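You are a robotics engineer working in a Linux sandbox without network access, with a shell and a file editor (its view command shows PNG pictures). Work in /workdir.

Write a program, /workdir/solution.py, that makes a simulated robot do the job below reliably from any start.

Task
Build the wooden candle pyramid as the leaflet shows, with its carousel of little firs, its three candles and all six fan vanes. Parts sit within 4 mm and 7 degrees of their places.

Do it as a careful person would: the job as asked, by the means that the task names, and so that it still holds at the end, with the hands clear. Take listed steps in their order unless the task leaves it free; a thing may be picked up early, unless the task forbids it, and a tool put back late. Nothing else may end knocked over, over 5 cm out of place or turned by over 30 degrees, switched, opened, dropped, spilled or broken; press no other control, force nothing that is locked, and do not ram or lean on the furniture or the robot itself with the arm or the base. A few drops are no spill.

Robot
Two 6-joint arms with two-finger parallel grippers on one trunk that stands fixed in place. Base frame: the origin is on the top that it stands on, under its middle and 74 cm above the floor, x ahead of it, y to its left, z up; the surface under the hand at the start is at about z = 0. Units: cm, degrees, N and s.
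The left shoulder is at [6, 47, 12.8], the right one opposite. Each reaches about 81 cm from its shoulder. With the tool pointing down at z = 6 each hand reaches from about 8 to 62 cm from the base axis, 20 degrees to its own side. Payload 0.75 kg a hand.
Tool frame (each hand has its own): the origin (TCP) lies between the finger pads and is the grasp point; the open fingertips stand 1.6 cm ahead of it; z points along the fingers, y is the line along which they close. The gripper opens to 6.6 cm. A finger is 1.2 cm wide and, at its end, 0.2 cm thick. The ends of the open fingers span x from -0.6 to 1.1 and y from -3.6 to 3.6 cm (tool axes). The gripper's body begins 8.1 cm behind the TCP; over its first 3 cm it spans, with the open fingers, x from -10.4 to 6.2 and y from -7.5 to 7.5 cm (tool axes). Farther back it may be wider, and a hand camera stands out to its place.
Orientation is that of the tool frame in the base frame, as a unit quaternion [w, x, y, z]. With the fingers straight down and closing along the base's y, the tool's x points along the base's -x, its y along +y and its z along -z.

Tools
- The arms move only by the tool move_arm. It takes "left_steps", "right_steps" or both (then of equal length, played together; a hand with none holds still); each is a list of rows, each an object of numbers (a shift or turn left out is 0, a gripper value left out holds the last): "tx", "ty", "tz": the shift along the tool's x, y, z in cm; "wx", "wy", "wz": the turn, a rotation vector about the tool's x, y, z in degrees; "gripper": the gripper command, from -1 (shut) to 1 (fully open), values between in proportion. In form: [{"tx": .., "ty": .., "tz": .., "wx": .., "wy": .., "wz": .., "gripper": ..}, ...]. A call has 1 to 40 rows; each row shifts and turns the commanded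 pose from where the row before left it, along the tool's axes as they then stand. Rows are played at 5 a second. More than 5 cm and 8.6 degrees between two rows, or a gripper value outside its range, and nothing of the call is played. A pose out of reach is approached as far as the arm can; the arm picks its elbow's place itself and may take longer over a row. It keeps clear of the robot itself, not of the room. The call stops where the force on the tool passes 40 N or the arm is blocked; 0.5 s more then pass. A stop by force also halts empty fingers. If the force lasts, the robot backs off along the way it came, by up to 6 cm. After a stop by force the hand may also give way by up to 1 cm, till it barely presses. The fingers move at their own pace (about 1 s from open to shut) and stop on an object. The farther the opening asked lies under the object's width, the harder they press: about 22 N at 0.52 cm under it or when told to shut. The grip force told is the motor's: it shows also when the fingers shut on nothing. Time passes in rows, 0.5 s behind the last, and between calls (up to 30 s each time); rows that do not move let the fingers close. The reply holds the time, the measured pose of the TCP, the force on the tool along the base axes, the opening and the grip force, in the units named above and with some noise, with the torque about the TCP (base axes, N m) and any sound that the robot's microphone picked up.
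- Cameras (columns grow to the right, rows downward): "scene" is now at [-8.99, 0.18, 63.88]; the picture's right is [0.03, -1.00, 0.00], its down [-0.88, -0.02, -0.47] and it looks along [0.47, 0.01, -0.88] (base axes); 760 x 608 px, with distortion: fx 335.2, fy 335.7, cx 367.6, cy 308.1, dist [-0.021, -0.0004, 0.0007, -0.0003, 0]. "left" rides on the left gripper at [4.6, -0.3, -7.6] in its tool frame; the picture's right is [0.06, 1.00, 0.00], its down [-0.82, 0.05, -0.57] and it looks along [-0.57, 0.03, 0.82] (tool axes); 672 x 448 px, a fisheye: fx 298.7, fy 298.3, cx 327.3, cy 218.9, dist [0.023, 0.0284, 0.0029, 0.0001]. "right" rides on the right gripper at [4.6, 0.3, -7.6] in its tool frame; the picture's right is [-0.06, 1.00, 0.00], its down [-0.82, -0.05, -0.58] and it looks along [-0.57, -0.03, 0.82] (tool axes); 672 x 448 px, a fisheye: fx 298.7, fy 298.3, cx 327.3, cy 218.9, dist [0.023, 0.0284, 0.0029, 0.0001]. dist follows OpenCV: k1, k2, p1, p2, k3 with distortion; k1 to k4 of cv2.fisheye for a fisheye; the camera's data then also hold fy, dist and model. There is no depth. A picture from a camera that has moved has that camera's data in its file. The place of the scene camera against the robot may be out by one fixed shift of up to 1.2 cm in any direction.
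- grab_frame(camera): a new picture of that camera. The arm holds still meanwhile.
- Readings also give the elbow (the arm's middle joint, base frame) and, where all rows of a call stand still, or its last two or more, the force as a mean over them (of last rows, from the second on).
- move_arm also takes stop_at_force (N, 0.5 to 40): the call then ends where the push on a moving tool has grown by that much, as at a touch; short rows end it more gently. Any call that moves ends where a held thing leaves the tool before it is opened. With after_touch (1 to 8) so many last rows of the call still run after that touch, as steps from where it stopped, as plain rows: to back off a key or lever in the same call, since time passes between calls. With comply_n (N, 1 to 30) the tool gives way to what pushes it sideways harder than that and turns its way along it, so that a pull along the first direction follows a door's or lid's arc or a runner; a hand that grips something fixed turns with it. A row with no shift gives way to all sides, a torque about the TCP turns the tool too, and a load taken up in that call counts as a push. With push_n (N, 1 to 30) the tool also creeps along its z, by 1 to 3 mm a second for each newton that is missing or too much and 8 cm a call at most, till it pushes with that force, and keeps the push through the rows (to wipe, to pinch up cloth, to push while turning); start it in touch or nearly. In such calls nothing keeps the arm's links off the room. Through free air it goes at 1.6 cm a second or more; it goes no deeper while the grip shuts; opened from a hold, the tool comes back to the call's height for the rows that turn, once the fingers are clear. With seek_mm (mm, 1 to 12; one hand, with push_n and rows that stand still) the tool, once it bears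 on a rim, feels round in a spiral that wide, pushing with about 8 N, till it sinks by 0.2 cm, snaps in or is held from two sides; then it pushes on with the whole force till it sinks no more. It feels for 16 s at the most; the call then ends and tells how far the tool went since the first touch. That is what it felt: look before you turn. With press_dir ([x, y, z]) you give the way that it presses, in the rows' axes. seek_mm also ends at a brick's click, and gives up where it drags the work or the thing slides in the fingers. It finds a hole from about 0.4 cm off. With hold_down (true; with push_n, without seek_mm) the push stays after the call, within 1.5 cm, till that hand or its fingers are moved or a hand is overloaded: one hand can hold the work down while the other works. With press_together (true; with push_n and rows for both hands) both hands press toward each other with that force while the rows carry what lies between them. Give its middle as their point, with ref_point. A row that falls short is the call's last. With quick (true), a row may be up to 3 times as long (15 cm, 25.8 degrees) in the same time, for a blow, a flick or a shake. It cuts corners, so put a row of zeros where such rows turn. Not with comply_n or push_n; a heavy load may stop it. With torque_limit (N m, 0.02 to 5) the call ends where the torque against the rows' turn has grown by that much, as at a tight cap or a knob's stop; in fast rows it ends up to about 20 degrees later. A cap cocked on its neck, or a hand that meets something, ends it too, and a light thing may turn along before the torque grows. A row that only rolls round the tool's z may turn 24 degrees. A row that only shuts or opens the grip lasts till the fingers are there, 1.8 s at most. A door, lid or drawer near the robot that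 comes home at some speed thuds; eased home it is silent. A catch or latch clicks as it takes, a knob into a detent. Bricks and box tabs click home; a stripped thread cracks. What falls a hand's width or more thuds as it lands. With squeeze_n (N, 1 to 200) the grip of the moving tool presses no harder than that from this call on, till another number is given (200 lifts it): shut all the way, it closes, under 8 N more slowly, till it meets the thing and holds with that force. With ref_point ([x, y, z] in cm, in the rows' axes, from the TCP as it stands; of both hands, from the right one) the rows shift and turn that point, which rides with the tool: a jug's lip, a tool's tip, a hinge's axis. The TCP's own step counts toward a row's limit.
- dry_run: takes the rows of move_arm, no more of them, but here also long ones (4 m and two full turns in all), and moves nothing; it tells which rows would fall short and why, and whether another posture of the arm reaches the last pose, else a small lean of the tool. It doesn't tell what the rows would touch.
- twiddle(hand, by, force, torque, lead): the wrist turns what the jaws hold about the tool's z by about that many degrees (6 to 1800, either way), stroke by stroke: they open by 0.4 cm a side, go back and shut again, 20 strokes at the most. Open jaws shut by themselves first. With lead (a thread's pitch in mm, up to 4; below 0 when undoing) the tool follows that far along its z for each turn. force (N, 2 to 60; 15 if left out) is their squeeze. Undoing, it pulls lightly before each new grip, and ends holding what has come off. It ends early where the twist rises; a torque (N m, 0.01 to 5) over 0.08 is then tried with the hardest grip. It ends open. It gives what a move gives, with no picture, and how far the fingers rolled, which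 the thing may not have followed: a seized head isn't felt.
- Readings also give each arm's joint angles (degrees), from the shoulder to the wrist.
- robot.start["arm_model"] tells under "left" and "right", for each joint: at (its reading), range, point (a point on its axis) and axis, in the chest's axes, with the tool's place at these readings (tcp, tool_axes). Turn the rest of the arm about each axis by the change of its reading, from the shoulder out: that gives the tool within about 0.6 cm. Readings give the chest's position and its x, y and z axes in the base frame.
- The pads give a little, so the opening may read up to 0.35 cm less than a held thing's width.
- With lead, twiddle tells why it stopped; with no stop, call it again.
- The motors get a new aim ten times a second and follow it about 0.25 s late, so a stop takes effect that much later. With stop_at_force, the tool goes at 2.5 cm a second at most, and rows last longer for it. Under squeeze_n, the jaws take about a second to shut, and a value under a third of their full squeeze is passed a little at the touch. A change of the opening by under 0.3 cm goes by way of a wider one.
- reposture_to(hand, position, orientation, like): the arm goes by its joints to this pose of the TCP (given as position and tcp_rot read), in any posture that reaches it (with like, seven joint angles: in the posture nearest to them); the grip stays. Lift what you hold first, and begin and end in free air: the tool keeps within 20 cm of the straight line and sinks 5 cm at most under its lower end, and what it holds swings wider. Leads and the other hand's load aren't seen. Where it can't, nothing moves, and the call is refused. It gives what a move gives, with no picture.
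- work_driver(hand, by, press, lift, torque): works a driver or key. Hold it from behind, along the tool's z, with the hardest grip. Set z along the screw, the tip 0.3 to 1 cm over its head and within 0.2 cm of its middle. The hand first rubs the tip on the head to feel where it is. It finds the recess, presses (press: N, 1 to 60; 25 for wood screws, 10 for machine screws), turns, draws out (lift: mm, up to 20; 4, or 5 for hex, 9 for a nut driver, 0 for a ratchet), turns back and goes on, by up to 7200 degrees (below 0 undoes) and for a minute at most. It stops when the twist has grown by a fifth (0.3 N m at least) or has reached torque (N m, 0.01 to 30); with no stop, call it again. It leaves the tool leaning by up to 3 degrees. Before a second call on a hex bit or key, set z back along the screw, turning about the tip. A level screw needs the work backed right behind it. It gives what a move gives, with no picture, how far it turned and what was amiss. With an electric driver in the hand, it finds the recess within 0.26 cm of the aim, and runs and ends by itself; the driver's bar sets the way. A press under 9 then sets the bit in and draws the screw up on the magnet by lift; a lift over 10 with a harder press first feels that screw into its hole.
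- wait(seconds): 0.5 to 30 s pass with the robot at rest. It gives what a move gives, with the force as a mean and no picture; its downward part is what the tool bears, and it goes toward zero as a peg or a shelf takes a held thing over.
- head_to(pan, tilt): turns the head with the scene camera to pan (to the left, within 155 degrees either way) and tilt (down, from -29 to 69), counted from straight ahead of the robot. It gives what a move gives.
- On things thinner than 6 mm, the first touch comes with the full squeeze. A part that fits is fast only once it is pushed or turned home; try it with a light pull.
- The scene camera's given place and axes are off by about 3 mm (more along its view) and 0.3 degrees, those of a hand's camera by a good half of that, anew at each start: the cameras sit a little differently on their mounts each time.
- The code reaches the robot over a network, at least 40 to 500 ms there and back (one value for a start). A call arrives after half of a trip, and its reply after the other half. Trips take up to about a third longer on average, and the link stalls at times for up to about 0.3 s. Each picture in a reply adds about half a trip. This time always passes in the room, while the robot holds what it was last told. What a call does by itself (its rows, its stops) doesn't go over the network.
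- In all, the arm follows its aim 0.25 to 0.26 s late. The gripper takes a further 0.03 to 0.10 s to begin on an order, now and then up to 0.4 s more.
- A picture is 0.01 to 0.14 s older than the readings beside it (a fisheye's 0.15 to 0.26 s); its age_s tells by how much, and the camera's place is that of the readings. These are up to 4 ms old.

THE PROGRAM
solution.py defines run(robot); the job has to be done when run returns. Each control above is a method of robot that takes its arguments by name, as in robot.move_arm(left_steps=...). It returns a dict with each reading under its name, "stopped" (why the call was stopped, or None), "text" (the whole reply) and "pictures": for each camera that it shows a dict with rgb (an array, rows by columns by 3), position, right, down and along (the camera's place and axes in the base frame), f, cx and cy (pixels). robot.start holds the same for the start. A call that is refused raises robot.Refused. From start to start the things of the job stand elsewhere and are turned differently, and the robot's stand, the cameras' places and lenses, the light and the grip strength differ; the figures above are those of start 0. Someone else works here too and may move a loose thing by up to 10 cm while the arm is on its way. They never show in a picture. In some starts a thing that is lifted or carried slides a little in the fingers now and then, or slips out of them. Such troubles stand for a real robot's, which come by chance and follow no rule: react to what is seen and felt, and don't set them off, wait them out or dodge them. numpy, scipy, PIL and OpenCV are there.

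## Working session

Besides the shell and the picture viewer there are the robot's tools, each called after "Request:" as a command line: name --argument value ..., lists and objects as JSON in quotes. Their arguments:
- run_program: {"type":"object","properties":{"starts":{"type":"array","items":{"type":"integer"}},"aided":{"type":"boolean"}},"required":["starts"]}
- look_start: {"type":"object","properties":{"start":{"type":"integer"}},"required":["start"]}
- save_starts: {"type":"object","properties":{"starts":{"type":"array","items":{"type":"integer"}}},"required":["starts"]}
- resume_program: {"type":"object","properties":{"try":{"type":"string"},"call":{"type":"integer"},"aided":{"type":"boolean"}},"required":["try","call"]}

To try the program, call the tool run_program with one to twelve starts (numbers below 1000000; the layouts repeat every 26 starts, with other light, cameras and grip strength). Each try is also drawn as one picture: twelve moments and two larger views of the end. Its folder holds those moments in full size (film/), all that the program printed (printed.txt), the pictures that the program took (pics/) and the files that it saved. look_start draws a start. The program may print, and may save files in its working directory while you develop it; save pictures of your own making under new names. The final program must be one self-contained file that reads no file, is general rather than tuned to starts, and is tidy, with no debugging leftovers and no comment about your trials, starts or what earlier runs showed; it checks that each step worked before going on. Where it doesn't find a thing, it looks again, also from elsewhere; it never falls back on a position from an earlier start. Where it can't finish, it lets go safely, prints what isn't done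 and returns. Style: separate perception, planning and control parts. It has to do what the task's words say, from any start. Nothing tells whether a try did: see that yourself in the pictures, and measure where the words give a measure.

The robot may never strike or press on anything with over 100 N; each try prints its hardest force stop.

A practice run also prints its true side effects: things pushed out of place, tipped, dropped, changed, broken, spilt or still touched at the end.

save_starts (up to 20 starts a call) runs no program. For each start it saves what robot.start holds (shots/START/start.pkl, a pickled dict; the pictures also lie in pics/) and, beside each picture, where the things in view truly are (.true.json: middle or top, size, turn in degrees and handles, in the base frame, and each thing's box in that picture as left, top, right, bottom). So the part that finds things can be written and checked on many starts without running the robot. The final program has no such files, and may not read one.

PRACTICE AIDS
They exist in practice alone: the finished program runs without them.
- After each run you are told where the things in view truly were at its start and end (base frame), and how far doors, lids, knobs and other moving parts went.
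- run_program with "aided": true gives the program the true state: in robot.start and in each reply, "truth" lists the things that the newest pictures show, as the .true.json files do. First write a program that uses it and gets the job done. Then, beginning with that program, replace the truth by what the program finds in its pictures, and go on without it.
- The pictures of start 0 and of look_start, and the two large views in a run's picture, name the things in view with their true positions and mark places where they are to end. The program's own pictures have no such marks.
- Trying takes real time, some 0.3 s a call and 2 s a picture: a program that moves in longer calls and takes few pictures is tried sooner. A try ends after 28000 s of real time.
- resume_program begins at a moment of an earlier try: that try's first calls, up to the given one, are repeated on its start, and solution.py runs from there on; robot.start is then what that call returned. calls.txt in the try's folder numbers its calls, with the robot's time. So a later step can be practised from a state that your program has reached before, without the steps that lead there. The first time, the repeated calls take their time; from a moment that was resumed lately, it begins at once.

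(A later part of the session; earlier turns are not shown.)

```bash
cd /workdir; cat src/50_plan*
```

```text
# ======================================================================================
# Planning: free space, grasps, vantage points and routes
# ======================================================================================

STANDOFF = 4.0          # how far back along the fingers the hand waits before and after a grip
HOVER = 1.5             # how far a carried part clears its socket or the table
OPEN = 6.6
GAZE = unit((-0.26, 0, 1))      # where a hand's camera sees past its fingers, in the tool's axes
PITCHES = (-90, -70, -50, -40, -30, -20, -10, 0, 10, 20, 30, 38, 45, 51, 56, 70, 90, 110)
RELAY_COST = 9.0        # of laying a part down in between, against the costs of moves


@lru_cache(maxsize=None)
def hand_probes(width):
    """Points on the hand, beginning with the dense ones on the fingertips."""
    coarse = hand_shape(width).surface(1.2)
    tips = FINGER_TIPS + np.sign(FINGER_TIPS[:, 1:2]) * (width / 2 - 1) * Y
    return np.vstack([tips, coarse[coarse[:, 2] <= -1.5]])


def arm_points(arm, joints, width):
    """Points on the hand and then on the forearm at these true joint angles."""
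    stages = arm.kin.stages(joints)
    elbow = np.linalg.multi_dot(stages[:3])
    hand = elbow @ np.linalg.multi_dot(stages[3:])
    return np.vstack([apply(hand, hand_probes(round(width, 1))), apply(elbow, FOREARM)])


FINGER_TIPS = np.array([point for point in hand_shape(2).surface(0.4) if point[2] > -1.5])
FOREARM = np.array([polar(3.2, a, z) for a in range(0, 360, 40) for z in range(-2, 31, 2)])


class Space:
    """The room that one arm has between the things, the table and the other arm."""

    def __init__(self, world, arms, arm, without=(), extra=()):
        self.arm = arm
        clouds = [thing.cloud for thing in world.things
                  if thing not in without and thing.host is not arm and thing.kind is not MAT]
        clouds += [arm_points(other, other.joints, other.width) for other in arms
                   if other is not arm and other not in without]
        self.tree = cKDTree(np.vstack(clouds + list(extra)), balanced_tree=False)

    def gaps(self, points, most):
        return np.minimum(self.tree.query(points, distance_upper_bound=most)[0],
                          np.minimum(points[:, 2] + 0.15, most))

    def clearance(self, joints, width, most=3.0):
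        """The gaps round the fingertips and round the rest of the arm."""
        gaps = self.gaps(arm_points(self.arm, joints, width), most + 0.5)
        tips = len(FINGER_TIPS)
        return gaps[:tips].min() - 0.08, gaps[tips:].min() - 0.5

    def crowding(self, stops):
        """A cost for passing these stops (hand pose, opening), infinite if one collides."""
        cost = 0
        for hand, width in stops:
            tips, body = self.clearance(self.arm.kin.solve(hand), width)
            if min(tips, body) < 0.1:
                return np.inf
            cost = max(cost, 1.5 * max(1 - tips / 0.6, 0) ** 2 + 2 * max(1 - body / 2.2, 0) ** 2)
        return cost

    def route(self, goal, width, load=np.empty((0, 3))):
        """Postures to pass on the way to a goal, with the points of a load; None if it is barred."""
        router = Router(self, goal, width, load)
        return router.plain(2.5) or router.plain(1.2) or router.winding(1.0)


class Router:
    """Finds a way between two postures that keeps a margin, which is less near tight ends."""

    def __init__(self, space, goal, width, load):
        self.space, self.kin, self.width, self.load = space, space.arm.kin, width, load
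        self.start, self.goal = space.arm.joints, goal
        self.ends = [(self.kin.forward(joints)[:3, 3], self.room(joints))
                     for joints in (self.start, goal)]

    def room(self, joints, most=3.0):
        load = apply(self.kin.forward(joints), self.load)
        return min(*self.space.clearance(joints, self.width, most),
                   self.space.gaps(load, most + 0.1).min(initial=9) - 0.1)

    def free(self, a, b, margin):
        for joints in between(self.kin, a, b, 1.5, 5):
            place = self.kin.forward(joints)[:3, 3]
            needs = [min(0.7 * gap, gap - 0.1) + 0.15 * max(np.linalg.norm(place - end) - 3, 0)
                     for end, gap in self.ends]
            if self.room(joints, margin + 0.01) < min(margin, *needs):
                return False
        return True

    def exits(self, joints):
        """An end of the way, and postures above and behind it."""
        end = self.kin.forward(joints)
        inward = unit((self.kin.shoulder - end[:3, 3]) * (1, 1, 0))
        shifts = [rise * Z + way for rise in (0, 4, 9, 15, 22)
                  for way in (0 * Z, -6 * end[:3, 2], 8 * inward, 16 * inward)]
        return [joints] + [self.kin.limited(self.kin.solve(shifted(end, shift))) for shift in shifts[1:]]

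    def plain(self, margin):
        """The shortest way that leaves by one exit and arrives by another."""
        firsts, lasts = self.exits(self.start), self.exits(self.goal)
        leaves = lru_cache(None)(lambda i: self.free(self.start, firsts[i], margin))
        arrives = lru_cache(None)(lambda j: self.free(self.goal, lasts[j], margin))
        ways = {(i, j): [first] * (i > 0) + [last] * (j > 0) + [self.goal]
                for i, first in enumerate(firsts) for j, last in enumerate(lasts)}
        for i, j in sorted(ways, key=lambda pair: effort(self.start, *ways[pair])):
            if leaves(i) and arrives(j) and self.free(lasts[j], firsts[i], margin):
                return ways[i, j]
        return None

    def winding(self, margin):
        """A way found by growing random branches from both ends until they meet."""
        rng, trees = np.random.default_rng(0), ([[self.start]], [[self.goal]])
        for side in (0, 1) * 250:
            branch = trees[side][rng.integers(len(trees[side]))]
            step = rng.normal((0, -5, 0, 0, 0, 0), (10, 8, 12, 18, 18, 35)) * rng.uniform(0.3, 1.5)
            joints = self.kin.limited(branch[-1] + step)
            if self.free(branch[-1], joints, margin):
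                trees[side].append(branch + [joints])
                other = min(trees[1 - side], key=lambda way: effort(way[-1], joints))
                if self.free(joints, other[-1], margin):
                    return self.straightened((branch + [joints] + other[::-1])[::1 - 2 * side], margin)
        return None

    def straightened(self, way, margin):
        """The postures of a way after its first one, without those that can be skipped."""
        if len(way) < 3:
            return way[1:]
        reached = next((i for i in range(len(way) - 1, 1, -1) if self.free(way[0], way[i], margin)), 1)
        return [way[reached]] + self.straightened(way[reached:], margin)


def effort(*postures):
    """About how many rows it takes to pass through these postures."""
    return (np.linalg.norm(np.diff(postures, axis=0) * (0.2, 0.2, 0.14, 0.1, 0.1, 0.11), axis=1) + 2).sum()


def duration(kin, a, b, shift=4.2, angle=7.5):
    """How many steps of at most this shift and turn lead from one posture to another."""
    hands = [kin.forward(joints) for joints in np.linspace(a, b, 4)]
    steps = np.array([step_between(*pair) for pair in zip(hands, hands[1:])])
    return max(3 * np.linalg.norm(steps[:, :3], axis=1).max() / shift,
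               3 * np.linalg.norm(steps[:, 3:], axis=1).max() / angle, np.abs(b - a).max() / (1.5 * angle))


def between(kin, a, b, shift, angle):
    return np.linspace(a, b, int(np.ceil(duration(kin, a, b, shift, angle))) + 1)[1:]


def backed(hand, distance=STANDOFF):
    return hand @ pose(-distance * Z)


def parting_width(width):
    """The opening with which the fingers leave a part of this width."""
    return min(width + 0.8, OPEN)


def approach_width(width):
    return min(width + 1.1, OPEN)


def viewing_width(width):
    return min(width + 3.0, OPEN)


class Holds:
    """Ways to hold a kind of part. Each is a row of hand poses that its symmetry makes alike."""

    def __init__(self, kind, grasps, widths, costs):
        self.grasps = kind.twins @ np.array(grasps)[:, None]
        self.widths, self.costs = widths, np.array(costs)


@lru_cache(maxsize=None)
def holds_of(kind):
    rows = []
    for grip in kind.grips:
        for pitch, spin in product(PITCHES, grip.spins):
            grasp = grip.frame @ turn(spin * Z) @ turn((180 - pitch) * Y) @ pose(-grip.pad)
            body = apply(inverse(grasp), kind.cloud)
            if not hand_shape(grip.width).holds(body[body[:, 2] < -1.5], 0.15).any():
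                rows.append((grasp, grip.width, grip.cost + 0.5 * ((pitch - grip.pitch) / 50) ** 2))
    return Holds(kind, *zip(*rows))


class End:
    """One end of a move: a part's pose there, and what each hold of it costs one arm.

    The costs begin with the arm's strain; the crowding is added only where it is asked for.
    """

    def __init__(self, space, holds, where, host=None, socket=None, cost=0.0, picking=False):
        self.space, self.holds, self.where, self.picking = space, holds, where, picking
        self.host, self.socket = host, socket
        self.rise = (socket.travel if socket else 0) + HOVER
        self.hands = hands = where @ holds.grasps
        self.costs = np.full(hands.shape[:2], np.inf)
        down = hands[..., 2, 2] < 0.1
        self.costs[down] = cost + hands[down][:, 2, 1] ** 2 + np.maximum.reduce([
            space.arm.kin.strain(stop[down])
            for stop in (hands, backed(hands), pose(self.rise * Z) @ hands)])
        self.checked = np.zeros(self.costs.shape, bool)

    def hand(self, hold):
        return self.hands[hold, self.costs[hold].argmin()]

    def final(self, hold):
        """Whether the cheapest hand pose of a hold has its crowding in; else it gets it now."""
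        index = hold, self.costs[hold].argmin()
        if self.checked[index] or np.isinf(self.costs[index]):
            return True
        hand, width = self.hands[index], self.holds.widths[hold]
        passing = approach_width(width) if self.picking else parting_width(width)
        stops = [(hand, passing), (backed(hand, 1.5), passing),
                 (backed(hand), viewing_width(width) if self.picking else passing)]
        stops += [(shifted(hand, z * Z), width) for z in np.arange(self.rise, 0.5, -3)]
        self.costs[index] += self.space.crowding(stops)
        self.checked[index] = True
        return False


class Move:
    """Taking a part with one hand at a start, unless it is held, and setting it down at a goal."""

    def __init__(self, part, ends, hold, cost):
        self.part, self.ends, self.cost = part, ends, cost
        self.start, self.goal = ends[0], ends[-1]
        self.arm, self.width = self.goal.space.arm, self.goal.holds.widths[hold]
        self.hands = [end.hand(hold) for end in ends]


def least_costs(stages):
    """For each hold, a lower bound of the cost of passing one end out of each stage."""
    return stages[0][0].holds.costs + sum(
        np.min([end.costs.min(1) for end in ends], axis=0) for ends in stages)


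def cheapest(part, *stages):
    """The cheapest move through one end out of each stage; None if there is none."""
    while True:
        costs = least_costs(stages)
        hold = costs.argmin()
        if np.isinf(costs[hold]):
            return None
        chosen = [min(ends, key=lambda end: end.costs[hold].min()) for ends in stages]
        if all(end.final(hold) for end in chosen):
            return Move(part, chosen, hold, costs[hold])


def best(moves):
    return min(filter(None, moves), key=lambda move: move.cost, default=None)


def laid_down(kind):
    """How a part rests when it is laid down, and the (pose, cost) from which it gets there."""
    if kind is VANE:
        return kind.rests[0], [
            (pose(height * Z, rot(pitch * Y) @ rot(roll * X)), cost) for roll, pitch, height, cost in (
                (-31, 9.3, 0.3, 0), (-5, 6.5, 0.2, 0), (-55, 2, 0.4, 0.5), (-118, -9.5, 3.5, 4))]
    rest = kind.rests[-1 if kind is FIR else 0]
    return rest, [(shifted(rest, 0.1 * Z), 0)]


class Planner:
    def __init__(self, arms, world):
        self.arms, self.world = arms, world
        self.failed = []        # hand poses that have not worked out

    def space(self, arm, without=(), extra=()):
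        return Space(self.world, self.arms, arm, without, extra)

    def space_beside(self, helper, move):
        """The room that the idle arm has while the other one is at the ends of a move."""
        return self.space(helper, [move.arm], [
            arm_points(move.arm, move.arm.kin.solve(stop), OPEN)
            for end, hand in zip(move.ends, move.hands)
            for stop in (hand, backed(hand), shifted(hand, (end.rise + 2) * Z))])

    def wary(self, ends):
        """The ends, with a cost added for hand poses like those that have failed."""
        for end, failed in product(ends, self.failed):
            apart = np.linalg.norm(end.hands[..., :3, :] - failed[:3], axis=-2)
            end.costs += 2 * (apart[..., 3] < STANDOFF + 2) * np.maximum(1 - 2 * apart[..., :3].max(-1), 0)
        return ends

    def starts(self, arm, part):
        """The ends at which an arm may take a part. A lying vane rights itself in the fingers."""
        space, holds = self.space(arm, [part, *self.arms]), holds_of(part.kind)
        cants = (0, 14, 28, -14, -28) if part.kind is VANE and not part.socket else (0,)
        ends = [End(space, holds, part.pose @ pivot(2 * Z, cant * X), part.host, part.socket,
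                    (cant / 25) ** 2, picking=True) for cant in cants]
        for end in ends:
            swings = np.abs(arm.kin.solve(backed(end.hands)) - arm.joints).max(-1)
            end.costs += 0.3 * np.minimum(swings / 15, 1) + swings / 500
        return self.wary(ends)

    def goals(self, arm, kind, holds):
        """For each vacant socket, the ends at which an arm may set a kind of part into it."""
        space, ends = self.space(arm, self.arms), []
        for host, socket in self.world.vacancies(kind):
            home = host.pose @ socket.pose
            if socket.turns:
                home = nearest_twin(home, turn(socket.kind.symmetry / 2 * Z), ROUND)
            ends.append(self.wary([End(space, holds, home @ turn(spin * Z), host, socket, abs(spin) / 20)
                                   for spin in (range(-60, 60, 10) if socket.turns else (0,))]))
        return ends

    def next_move(self, kind, parts=None):
        """The best move for one of these parts, leaving the others the sockets that they need."""
        spare = self.world.spare(kind)
        goals = {arm: self.goals(arm, kind, holds_of(kind)) for arm in self.arms}
        starts = {(arm, part): self.starts(arm, part) for arm in self.arms for part in spare}
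        table = [[best(cheapest(part, starts[arm, part], goals[arm][i]) for arm in self.arms)
                  for i in range(len(self.world.vacancies(kind)))] for part in spare]
        pairs = linear_sum_assignment([[move.cost if move else RELAY_COST for move in row]
                                       for row in table])
        parts = parts or spare
        return (best(table[i][j] for i, j in zip(*pairs) if spare[i] in parts)
                or next(filter(None, (self.relay(part, starts, goals) for part in parts)), None))

    def free_spots(self, part, count=120):
        """Places and headings on the table, spread evenly, where a part has room to lie."""
        rest = laid_down(part.kind)[0]
        others = np.vstack([thing.cloud for thing in self.world.things
                            if thing is not part and thing.kind is not MAT])
        tree = cKDTree(others[:, :2])
        outline = apply(rest, part.kind.cloud[::len(part.kind.cloud) // 25] - part.shape.middle)
        outline -= rest[:3, 3]
        spots = [pose((x, y, 0), rot((yaw + 7 * x + 3 * y) * Z))
                 for x, y, yaw in product(range(8, 52, 3), range(-30, 52, 3), range(0, 360, 45))]
        spots = [spot @ pose(-apply(rest, part.shape.middle) * (1, 1, 0)) for spot in spots
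                 if tree.query(apply(spot, outline)[:, :2])[0].min() > 2.8]
        order = np.random.default_rng(0).permutation(len(spots))
        middle = [i for i in order if abs(spots[i][1, 3]) < 16][:count // 2]
        return [spots[i] for i in dict.fromkeys([*middle, *order])][:count]

    def relay(self, part, starts, goals):
        """A move that lays a part down where and how it can be taken on to its socket."""
        kind = part.kind
        rest, releases = laid_down(kind)
        spaces = {arm: self.space(arm, [part, *self.arms]) for arm in self.arms}
        if part.host in self.arms:
            firsts = [(part.host, self.present_hold(part), [])]
        else:
            firsts = [(arm, holds_of(kind), [starts[arm, part]]) for arm in self.arms
                      if cheapest(part, starts[arm, part])]
        options = []
        for spot in self.free_spots(part) if firsts else ():
            there = [stages + [[End(spaces[arm], holds, spot @ where, cost=cost)
                                for where, cost in releases]] for arm, holds, stages in firsts]
            onward = [[[End(spaces[arm], holds_of(kind), spot @ rest, picking=True)],
                       sum(goals[arm], [])] for arm in self.arms]
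            options.append((there, onward))

        def bound(legs):
            return sum(min(least_costs(stages).min() for stages in leg) for leg in legs)

        found = []
        while options and len(found) < 4:
            options.sort(key=bound)
            legs = options.pop(0)
            if np.isinf(bound(legs)):
                break
            moves = [best(cheapest(part, *stages) for stages in leg) for leg in legs]
            if all(moves):
                moves[0].cost += 2 * moves[1].cost
                found.append(moves[0])
        return best(found)

    def present_hold(self, part):
        return Holds(part.kind, [inverse(part.link.pose)], [part.host.width + PAD_GIVE], [0])

    def delivery(self, part, shelve):
        """The move that sets a held part down: in a socket, unless told to shelve it on the table."""
        sockets = sum(self.goals(part.host, part.kind, self.present_hold(part)), [])
        for end in sockets:
            end.costs += 3 * (end.socket is not part.meant_for)
        goals = {arm: self.goals(arm, part.kind, holds_of(part.kind)) for arm in self.arms}
        return not shelve and cheapest(part, sockets) or self.relay(part, {}, goals)

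    def vantages(self, arm, target, distances, pitches, rolls=(0,)):
        """The reachable hand poses from which an arm's camera has a point in clear view."""
        outward = heading(target - arm.kin.shoulder)
        hands = np.array([
            pose(target, rot((outward + yaw) * Z) @ rot((180 - pitch) * Y) @ rot(roll * X))
            @ pose(-arm.mount.pose[:3, 3] - distance * GAZE)
            for yaw, pitch, roll, distance in product(range(-75, 76, 15), pitches, rolls, distances)])
        costs = arm.kin.strain(hands)
        return [(cost, hand) for cost, hand in zip(costs, hands) if cost < 0.8]

    def calibration_poses(self, arm, count):
        """Postures, as unlike as may be, in which the hand's camera sees the base."""
        space, target = self.space(arm), self.world.of(BASE)[0].middle
        options = [arm.kin.solve(hand) for _, hand
                   in self.vantages(arm, target, (28, 36), (0, 20, 40), (-15, 15))]
        options = [joints for joints in options
                   if abs(joints[3]) < 65 and min(space.clearance(joints, OPEN, 6)) > 5]
        chosen = sorted(options, key=lambda joints: np.abs(joints[[3, 5]]).sum())[:1]
        while len(chosen) < min(count, len(options)):
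            chosen.append(max(options, key=lambda joints: min(
                np.linalg.norm((joints - other) * (2, 2, 2, 1, 1, 0.5)) for other in chosen)))
        return sorted(chosen, key=lambda joints: joints[5])

    def watch_poses(self, helper, move):
        """Where the idle hand is out of a move's way and sees its end from another side, best first."""
        worker, part, goal = move.arm, move.part, move.goal
        hovering, working = shifted(goal.where, goal.rise * Z), shifted(move.hands[-1], goal.rise * Z)
        target, cloud = hovering[:3, 3] - HOVER * Z, part.kind.cloud
        spots = np.vstack([apply(hovering, cloud[np.argsort(np.linalg.norm(cloud, axis=1))[:240:12]]),
                           [target + polar(1, a, 0.1) for a in range(0, 360, 20)]])
        screens = [(thing.shape, inverse(thing.pose)) for thing in self.world.things
                   if thing is not part and thing.kind is not MAT]
        screens.append((hand_shape(round(move.width, 1)), inverse(working)))
        busy_ray = unit(target - apply(working, worker.mount.pose[:3, 3]))
        vantages = self.vantages(helper, target, (18, 23, 29, 36), (25, 42, 58))
        options = []
        for cost, hand in vantages + [(-0.5, helper.pose)]:
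            eye = apply(hand, helper.mount.pose[:3, 3])
            if angle_between(hand[:3, :3] @ GAZE, target - eye) < 14:
                hidden = np.any([shape.hides(apply(back, eye), apply(back, spots)) for shape, back
                                 in screens + [(hand_shape(OPEN), inverse(hand))]], axis=0)
                in_line = unit((target - eye)[:2]) @ busy_ray[:2]
                options.append((0.5 * cost + 2 * hidden.mean() + 1.2 * in_line ** 2
                                + (unit(target - eye) @ busy_ray) ** 2
                                + np.linalg.norm(target - eye) / 25, hand))
        space = self.space_beside(helper, move)
        return (hand for _, hand in sorted(options, key=lambda option: option[0])
                if min(space.clearance(helper.kin.solve(hand), OPEN, 4)) > 3)
```

```bash
cd /workdir; cat src/70_steps* src/80_job*; cat dev/build.sh dev/tail.py
```

```text
# ======================================================================================
# Control 2: the steps that move one part
# ======================================================================================

PARKS = {'left': (25, 43, 28), 'right': (25, -36, 28)}
GAP = 0.45              # how far before its socket a part is lined up
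PRESS = 0.9             # how far beyond a touch the soft arm is aimed to press lightly
ENTERED = 0.4           # how far a part has to be in for its socket to guide it
PEG = 1.3               # the length of a pillar's peg


def sideways(step):
    return np.hypot(step[0], step[1])


class Hands:
    """Moves parts with one hand while the other one's camera watches."""

    def __init__(self, arms, world, eyes, planner):
        self.arms, self.world, self.eyes, self.planner = arms, world, eyes, planner

    def other(self, arm):
        return self.arms[arm is self.arms[0]]

    def can_go(self, arm, hand, width=None):
        """Travel to a hand pose, if there is a free way."""
        loads = [apply(part.link.pose, part.kind.cloud) for part in self.world.on(arm)]
        route = self.planner.space(arm).route(arm.kin.solve(hand), max(arm.width, width or 0), *loads)
        if route and not (near(hand, arm.pose, 0.3, 1) and abs((width or arm.width) - arm.width) < 0.5):
            arm.travel(route, width)
        return bool(route)

    def go(self, arm, hand, width=None):
        """Travel to a hand pose, with the other arm parked first if it bars the way."""
        other = self.other(arm)
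        if not (self.can_go(arm, hand, width) or
                self.can_go(other, self.parking(other)) and self.can_go(arm, hand, width)):
            self.planner.failed.append(hand)
            raise Setback(f'the {arm.side} arm has no free way')

    def parking(self, arm):
        place = np.array(PARKS[arm.side], float)
        return pose(place, rot(heading(place - arm.kin.shoulder) * Z) @ rot(180 * Y))

    def park(self, *arms):
        for arm in arms:
            self.go(arm, self.parking(arm))

    def make_way(self, move):
        """Park the idle arm if it stands in the way of a move."""
        helper = self.other(move.arm)
        if min(self.planner.space_beside(helper, move).clearance(helper.joints, helper.width)) < 2.5:
            self.park(helper)

    def watch(self, move):
        """Let the idle hand watch a move's end if it can; gives the arms that will see it."""
        helper = self.other(move.arm)
        if any(self.can_go(helper, hand, OPEN)
               for hand in islice(self.planner.watch_poses(helper, move), 4)):
            return [move.arm, helper]
        self.make_way(move)
        return [move.arm]

    def approach(self, move):
        """Stand off from a part, planning the move anew each time that it is seen from near."""
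        part = move.part
        for _ in range(4):
            arm = move.arm
            self.make_way(move)
            self.go(arm, backed(move.hands[0]), viewing_width(move.width))
            if not self.eyes.confirm(self.eyes.look(arm), part):
                self.world.forget(part)
                raise Setback(f'the {part.kind.name} is not where it was')
            move = self.planner.next_move(part.kind, [part])
            if not move:
                break
            if move.arm is arm and near(backed(move.hands[0]), arm.pose, 1.5, 13):
                return move
        raise Setback(f'the {part.kind.name} cannot be taken as it lies')

    def pick(self, move):
        move = self.approach(move)
        arm, part, hand = move.arm, move.part, move.hands[0]
        arm.reach(backed(hand, STANDOFF - 1), approach_width(move.width), 0.3)
        arm.reach(hand)
        arm.shut()
        if abs(arm.width + PAD_GIVE - move.width) > 0.2 + 0.08 * move.width:
            self.planner.failed.append(hand)
            self.leave(arm, approach_width(max(move.width, arm.width)))
            raise Setback(f'the fingers missed the {part.kind.name}')
        part.put(arm.pose @ inverse(hand) @ move.start.where, IN_HAND, arm, about=arm.pose @ PADS)
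        part.meant_for = move.goal.socket
        arm.follow(arm.line(shifted(arm.pose, move.start.rise * Z), 0.6))
        self.check_hold(part, [arm])

    def check_hold(self, part, watchers, marks=()):
        """See how a part sits in the fingers, and where it is against some other things."""
        views = [self.eyes.look(arm) for arm in watchers]
        supports = self.eyes.measure(views, [part, *marks])
        if part.host.width < EMPTY:
            raise Setback(f'the {part.kind.name} has left the fingers')
        for thing, seen in zip([part, *marks[:1]], supports):
            if seen < 0.6 * SEEN:
                raise Setback(f'the {thing.kind.name} is not seen where it should be')

    def leave(self, arm, width):
        arm.let_go(width)
        arm.follow(arm.line(backed(arm.pose)))

    def deliver(self, part, shelve=False):
        """Set a held part into its socket, or else lay it down to be taken in a better way."""
        move = self.planner.delivery(part, shelve)
        if not move:
            raise Setback(f'the {part.kind.name} cannot be set down as it is held')
        self.make_way(move)
        self.go(move.arm, shifted(move.hands[0], move.goal.rise * Z))
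        if move.goal.socket:
            self.fit_in(move, self.watch(move))
        else:
            self.lay_down(move)

    def lay_down(self, move):
        arm, part = move.arm, move.part
        self.check_hold(part, [arm])
        arm.follow(arm.line(move.goal.where @ inverse(part.link.pose), 0.5), free=False)
        part.put(part.pose, PROPPED)
        self.leave(arm, viewing_width(move.width))
        if not self.eyes.confirm(self.eyes.look(arm), part):
            self.world.forget(part)

    def fit_in(self, move, watchers):
        arm, part, goal = move.arm, move.part, move.goal
        self.bring_home(move, watchers)
        part.put(self.stations(move)[-1] @ goal.socket.droop, goal.socket.spread, goal.host, goal.socket)
        self.leave(arm, parting_width(move.width))
        if self.eyes.measure([self.eyes.look(watcher) for watcher in watchers], [part])[0] < SEEN:
            self.world.forget(part)
            raise Setback(f'the {part.kind.name} did not stay in its place')

    def stations(self, move):
        """The poses in which a part meets what it goes into or onto, and then its pose at home."""
        part, socket = move.part, move.goal.socket
        home = nearest_twin(move.goal.host.pose @ socket.pose, part.pose,
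                            ROUND if socket.turns else part.kind.symmetry)
        if part.kind is YOKE:
            tip = apply(self.world.built(SPINDLE)[0].pose, 2 * SPINDLE.shape.middle)
            return [pose(tip, home[:3, :3]), home @ pose(PEG * Z), home]
        return [home @ pose(socket.travel * Z), home]

    def ahead(self, move):
        """The stations that the part has yet to pass, the last one being its home."""
        *gates, home = self.stations(move)
        steps = [step_between(gate, move.part.pose) for gate in gates]
        return [gate for gate, step in zip(gates, steps)
                if step[2] > -ENTERED or sideways(step) > 0.6] + [home]

    def bring_home(self, move, watchers):
        """Look, line up and push by turns, until the part is seen to be home."""
        arm, part = move.arm, move.part
        marks = [move.goal.host] + (self.world.built(SPINDLE, PILLAR) if part.kind is YOKE else [])
        for _ in range(10):
            self.check_hold(part, watchers, marks)
            station, *further = self.ahead(move)
            miss = step_between(station, part.pose)
            if not further and miss[2] < 0.2:
                return
            if not further or self.line_up(part, station):
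                self.push(move)
        self.planner.failed.append(arm.pose)
        raise Setback(f'the {part.kind.name} does not go in')

    def line_up(self, part, gate):
        """Bring a part just before a gate; tells whether it is there without another look."""
        ready = gate @ pose(GAP * Z)
        miss = step_between(ready, part.pose)
        if miss[2] < -0.3:
            part.host.follow(part.host.line(shifted(part.host.pose, (0.4 - miss[2]) * Z)))
        elif sideways(miss) < 0.06 and near(ready, part.pose, 0.3, 1.5):
            return True
        close = near(ready, part.pose, 0.8, 3)
        miss = part.host.settle(ready @ inverse(part.link.pose), part.link.pose[:3, 3],
                                0.07 if close else 0.2)
        return close and sideways(miss) < 0.2

    def push(self, move):
        """Press a part on through its next station, stirring it round if it does not yield."""
        arm, part = move.arm, move.part
        station, *further = self.ahead(move)
        grasp = inverse(part.link.pose)
        pressed = station @ pose(-(PRESS if further else 0.5 * PRESS) * Z) @ grasp
        through = -ENTERED - 0.05 if further else 0.15
        arm.follow(arm.line(pressed, 0.3 if further else 0.8), free=False)
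        if step_between(station, part.pose)[2] > through:
            arm.stir(shifted(pressed, (arm.pose[2, 3] - PRESS - pressed[2, 3]) * Z))
        if len(further) == 1 and step_between(station, part.pose)[2] < through:
            self.push(move)

    def disengage(self, arm):
        """After a setback: see whether the hand still has its part, and draw that clear."""
        for part in self.world.on(arm):
            if arm.width < EMPTY:
                self.world.forget(part)
                continue
            homes = [(host.pose @ socket.pose, socket) for host, socket in self.world.vacancies(part.kind)]
            rise = max([home[2, 3] + socket.travel + HOVER - part.pose[2, 3] for home, socket in homes
                        if sideways(step_between(home, part.pose)) < 2], default=0)
            arm.follow(arm.line(shifted(arm.pose, max(rise, 1) * Z), 0.8))
# ======================================================================================
# Control 3: the job
# ======================================================================================

HEAD_VIEWS = ((12, 58), (45, 55), (-30, 55))        # pan and tilt
SEARCH_SPOTS = {'left': ((45, 38), (48, 15), (25, 25), (20, 5)),
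                'right': ((45, -25), (52, -3), (25, -20), (20, 0))}
PATIENCE = 10           # setbacks in a row after which the job is given up


class Builder:
    def __init__(self, robot):
        self.robot, readings = robot, dict(robot.start)
        self.arms = [Arm(robot, side, readings) for side in PARKS]
        self.world = World()
        self.eyes = Eyes(robot, self.arms, self.world)
        self.planner = Planner(self.arms, self.world)
        self.hands = Hands(self.arms, self.world, self.eyes, self.planner)

    def head_views(self):
        for pan, tilt in HEAD_VIEWS:
            self.robot.head_to(pan=pan, tilt=tilt)
            yield self.eyes.look()

    def hand_views(self):
        for arm in self.arms:
            for spot in SEARCH_SPOTS[arm.side]:
                vantages = self.planner.vantages(arm, np.r_[spot, 0], (34, 40), (0, 20, 40))
                hands = [hand for _, hand in sorted(vantages, key=lambda vantage: vantage[0])
                         if min(self.planner.space(arm).clearance(arm.kin.solve(hand), OPEN, 5)) > 4]
                if any(self.hands.can_go(arm, hand, OPEN) for hand in hands[:3]):
                    yield self.eyes.look(arm)
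            self.hands.park(arm)

    def prepare(self):
        """Take the arms out of the picture, survey the table and calibrate the arms on it."""
        for arm in self.arms:
            raised = shifted(arm.pose, max(PARKS[arm.side][2] - arm.pose[2, 3], 0) * Z)
            arm.travel([arm.kin.limited(arm.kin.solve(hand))
                        for hand in (raised, self.hands.parking(arm))])
        for survey in self.head_views():
            self.eyes.discover(survey)
            if self.world.of(BASE):
                break
        else:
            raise Setback('the base is not found')
        views = [survey]
        for arm in self.arms:
            before = len(views)
            for joints in self.planner.calibration_poses(arm, 5):
                if self.hands.can_go(arm, arm.kin.forward(joints)):
                    view = self.eyes.look(arm)
                    if self.eyes.register(arm, view, len(views) == before):
                        views.append(view)
                        self.eyes.calibrate(views)
            self.hands.park(arm)
            if len(views) < before + 2:
                raise Setback(f'the {arm.side} hand does not see the base')

    def search(self, kind):
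        """Look for a kind of part with the head, and failing that with the hands."""
        self.hands.park(*self.arms)
        for views in (self.head_views(), self.hand_views()):
            for view in views:
                self.eyes.review(view)
                if self.world.spare(kind):
                    return
        raise Setback(f'no {kind.name} is found')

    def advance(self, setbacks):
        """Take the next step of the leaflet, or what leads up to it."""
        kind, held = self.world.to_do()[0], self.world.on(*self.arms)
        if held:
            return self.hands.deliver(held[0], shelve=held[0].kind is not kind or setbacks % 3 == 2)
        if setbacks or not self.world.spare(kind):
            self.search(kind)
        move = self.planner.next_move(kind)
        if not move:
            raise Setback(f'no {kind.name} can be taken')
        self.hands.pick(move)
        self.hands.deliver(move.part)

    def inspect(self):
        """With the hands clear, see whether every part of the pyramid is still in its place."""
        self.hands.park(*self.arms)
        self.eyes.review(next(self.head_views()))
        return not self.world.to_do()

    def build(self):
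        setbacks = most = 0
        while setbacks < PATIENCE:
            try:
                for arm in self.arms * bool(setbacks):
                    self.hands.disengage(arm)
                if not self.world.to_do() and self.inspect():
                    return
                self.advance(setbacks)
            except Setback as setback:
                print('Setback:', setback)
                setbacks += 1
            if len(self.world.built(*LEAFLET)) > most:
                setbacks, most = 0, len(self.world.built(*LEAFLET))

    def stand_down(self):
        """Lay down whatever is held, and take the hands clear."""
        for part in self.world.on(*self.arms):
            self.hands.disengage(part.host)
        for part in self.world.on(*self.arms):
            self.hands.deliver(part, shelve=True)
        self.hands.park(*self.arms)


def run(robot):
    builder = Builder(robot)
    try:
        builder.prepare()
        builder.build()
        builder.stand_down()
    except Setback as setback:
        print('Stopped:', setback)
    lacking = [f'{LEAFLET[kind] - len(builder.world.built(kind))} x {kind.name}'
               for kind in builder.world.to_do()]
    print('Not fitted: ' + ', '.join(lacking) if lacking else 'The pyramid is built.')
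#!/bin/bash
# usage: build.sh final | dev [checkpoint] [extra.py]
cd /workdir
python3 - "$@" <<'P'
import sys,glob
a=sys.argv[1:]+['']*3
s='\n\n\n'.join(open(f).read().strip('\n') for f in sorted(glob.glob('src/*.py')))+'\n'
if a[0]!='final':
    s+='\nRESUME = %r\n'%(a[1] and '/workdir/'+a[1])+(open(a[2]).read() if a[2] else '')+open('dev/tail.py').read()
compile(s,'s','exec'); open('solution.py','w').write(s); print(len(s.split('\n')),'lines')
P


# ---------------------------------------------------------------- development wrapper
import pickle as _pk, time as _tm, os as _os, traceback as _tb, io as _io
np.set_printoptions(precision=2, suppress=True, linewidth=200)
_LOG = open('log.txt', 'w'); _S = dict(n=0, t=0, k=0, truth=None, B=None, moves=[])
def note(*a): print('[%d %.0fs]' % (_S['n'], _S['t']), *a, file=_LOG, flush=True)
class Proxy:
    def __init__(s, r): s._r = r; s.start = r.start; s.Refused = r.Refused
    def __getattr__(s, name):
        f = getattr(s._r, name)
        def g(**kw):
            _S['n'] += 1
            o = f(**kw); _S['t'] = o.get('t', _S['t'])
            if o.get('truth'): _S['truth'] = o['truth']
            if name == 'move_arm':
                side = 'left' if 'left_steps' in kw else 'right'; rows = kw[side + '_steps']
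                opt = {k: v for k, v in kw.items() if 'steps' not in k and k != 'press_dir'}
                _S['last'] = '%s n%d %s g%s F%s w%.2f gf%s %s' % (side[0], len(rows), opt or '', [round(r['gripper'], 2) for r in rows if 'gripper' in r], o[side + '_wrist_force'], o[side + '_gripper_width'], o[side + '_grasp_force'], o['stopped'] or '')
                extra = [l for l in o['text'].split('\n') if not l.startswith(('left_', 'right_', 'chest', 'head', 't:'))]
                if extra: _S['last'] += ' | ' + ' '.join(extra)[:400]
            return o
        return g
def _wrap(cls, name, after=None, before=None):
    f = getattr(cls, name, None)
    if f is None: return
    def g(*a, **k):
        b = before(*a, **k) if before else None
        t0 = _tm.process_time(); r = f(*a, **k); _S['cpu'] = _tm.process_time() - t0
        if after: after(r, b, *a, **k)
        return r
    setattr(cls, name, g)
def _nm(t): return t.kind.name if isinstance(t, Thing) else t.side
def _desc(t): return '%s@%s tilt%.1f yaw%.0f' % (t.kind.name, t.pose[:3, 3], angle_between(t.pose[:3, 2], Z), heading(t.pose[:3, 0]))
_KINDS = {k.name: k for k in (*LEAFLET, *RACKS, BASE, MAT, SURROUNDINGS, TRUNK)}
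class _P(_pk.Pickler):
    def persistent_id(s, o):
        if isinstance(o, Kind): return ('k', o.name)
        if isinstance(o, Socket): return [('s', k.name, k.sockets.index(o)) for k in _KINDS.values() if o in k.sockets][0]
        if isinstance(o, Proxy): return ('r',)
        if isinstance(o, type) and globals().get(o.__name__) is o and not o.__module__.startswith('scipy'): return ('c', o.__name__)
        if isinstance(o, Shape):
            for k in _KINDS.values():
                if k.shape is o: return ('h', k.name)
            return ('w', round(2 * abs(o.corners[0][0, 1]), 2))
        if isinstance(o, np.ndarray) and o.ndim == 3 and o.shape[0] > 400:
            return ('i', cv2.imencode('.png', o)[1].tobytes()) if o.dtype == np.uint8 else ('n',)
class _U(_pk.Unpickler):
    def persistent_load(s, p):
        return {'k': lambda: _KINDS[p[1]], 's': lambda: _KINDS[p[1]].sockets[p[2]], 'r': lambda: _S.get('robot'), 'c': lambda: globals()[p[1]], 'h': lambda: _KINDS[p[1]].shape,
                'w': lambda: hand_shape(p[1]), 'n': lambda: None, 'i': lambda: cv2.imdecode(np.frombuffer(p[1], np.uint8), 1)}[p[0]]()
def _dump(name, o):
    _os.makedirs('dbg', exist_ok=True)
    with open('dbg/' + name + '.pkl', 'wb') as f: _P(f).dump(o)
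def _truth(t):
    T = _S['truth']; T = (T['things'] if isinstance(T, dict) else T) or []
    c = [x for x in T if x['name'].split()[-1] == t.kind.name]
    if not c: return ''
    x = min(c, key=lambda x: np.linalg.norm(x['centre'] - t.middle))
    return 'TRUE %s tilt%s yaw%s z%s est%s' % (x['centre'], x['tilt'], x['yaw'], x['foot_top_z'], t.middle)
def _send(r, b, s, aims, width=None, **k):
    _S['moves'].append(dict(n=_S['n'], side=s.side, aim=s.kin.solve(aims[-1]), read=s.kin.solve(s.read), aims=np.array([s.kin.solve(a) for a in aims])))
    note('   mv', _S['last'], 'at', s.pose[:3, 3])
def _mv(m): return m and '%s %s w%.2f cost %.2f %s q %s' % (_desc(m.part), m.arm.side, m.width, m.cost, 'to %s' % m.goal.where[:3, 3] + ('' if m.goal.socket else ' RELAY'), [m.arm.kin.solve(h).round() for h in m.hands])
def _hooks():
    _wrap(Arm, 'send', _send)
    _wrap(Setback, '__init__', lambda r, b, s, *a: note('SETBACK', *a, '|', _S.get('last')))
    _wrap(Arm, 'follow', lambda r, b, s, path, *a, **k: note('      miss', s.kin.forward(path[-1])[:3, 3] - s.pose[:3, 3], 'dq', path[-1] - s.joints))
    _wrap(Arm, 'settle', lambda r, b, s, *a, **k: note('  settled', r))
    _wrap(Arm, 'stir', lambda r, b, s, *a, **k: note('  stirred', s.pose[:3, 3] - b), lambda s, *a: s.pose[:3, 3])
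    _wrap(Eyes, 'discover', lambda r, b, s, v: note('discover', [_desc(t) for t in s.world.things if t not in b], 'cpu%.1f' % _S['cpu']), lambda s, v: list(s.world.things))
    _wrap(Eyes, 'review', None, lambda s, v: _dump('%04d_review' % _S['n'], (s, v)))
    _wrap(World, 'forget', lambda r, b, s, t: note('FORGET', _desc(t)))
    _wrap(Eyes, 'register', lambda r, b, s, a, v, f: note('register', a.side, r, 'support %.2f' % support([(v, t) for t in s.landmarks()]), 'cpu%.1f' % _S['cpu']))
    _wrap(Eyes, 'calibrate', lambda r, b, s, vs: (note('calibrate', [a.kin.bias for a in s.arms], 'trim', step_between(np.eye(4), vs[-1].trim.pose), _truth(s.world.of(BASE)[0]), 'cpu%.1f' % _S['cpu']), _dump('calib', (s, vs))))
    _wrap(Eyes, 'measure', lambda r, b, s, vs, ts, *a: note('  measure', ['%s %.2f' % (_desc(t), x) for t, x in zip(ts, r)], 'trims', [step_between(np.eye(4), v.trim.pose) for v in vs], _truth(ts[0]), 'cpu%.1f' % _S['cpu']), lambda s, vs, ts, *a: a or _dump('%04d_measure' % _S['n'], (s, vs, ts, a)))
    _wrap(Eyes, 'confirm', lambda r, b, s, v, t: note('  confirm', r, _desc(t), 'moved %.2f' % np.linalg.norm(t.middle - b), 'cpu%.1f' % _S['cpu']), lambda s, v, t: (_dump('%04d_confirm' % _S['n'], (s, v, t)), t.middle)[1])
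    _wrap(Planner, 'next_move', lambda r, b, s, *a: note(' plan', _mv(r), 'cpu%.1f' % _S['cpu']))
    _wrap(Planner, 'delivery', lambda r, b, s, *a: note(' delivery', _mv(r), 'cpu%.1f' % _S['cpu']))
    _wrap(Space, 'route', lambda r, b, s, *a: (r is None or _S['cpu'] > 2) and note('  ROUTE', s.arm.side, r and len(r), 'cpu%.1f' % _S['cpu']))
    _wrap(Space, 'route', lambda r, b, s, *a: r is None and _dump('%04d_route' % _S['n'], (s, a)))
    _wrap(Hands, 'watch', lambda r, b, s, m: note(' watch', len(r), s.other(m.arm).pose[:3, 3]))
    _wrap(Hands, 'check_hold', lambda r, b, s, p, *a: note('  hold w%.2f' % p.host.width, 'moved in hand', step_between(nearest_twin(b, p.link.pose, p.kind.symmetry), p.link.pose)), lambda s, p, *a: p.link.pose)
    _wrap(Hands, 'ahead', lambda r, b, s, m: note('  rel', len(r), step_between(r[0], m.part.pose)))
    _wrap(Hands, 'push', lambda r, b, s, m: note('  pushed', step_between(s.stations(m)[-1], m.part.pose), _S['last'][:40]))
    _wrap(Hands, 'fit_in', lambda r, b, s, m, w: note(' FITTED', m.part.kind.name, step_between(s.stations(m)[-1], m.part.pose), _truth(m.part)))
    _wrap(Builder, 'advance', None, lambda s, k: (note('=====', s.world.to_do()[0].name, len(s.world.built(s.world.to_do()[0])) + 1, k), _dump('ck%04d' % _S['n'], s)))
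_run = run
def run(robot):
    _S['n'] = 0; _S.get('hooked') or _hooks(); _S['hooked'] = 1; robot = _S['robot'] = Proxy(robot)
    try:
        if RESUME:
            _S['n'] = int(RESUME[-8:-4]); B = _U(open(RESUME, 'rb')).load(); B.build()
        else: _run(robot)
    except Exception:
        note(_tb.format_exc()); print(_tb.format_exc()[-600:])
    _pk.dump(_S['moves'], open('moves.pkl', 'wb')); print('calls', _S['n'], 't', _S['t'])
```

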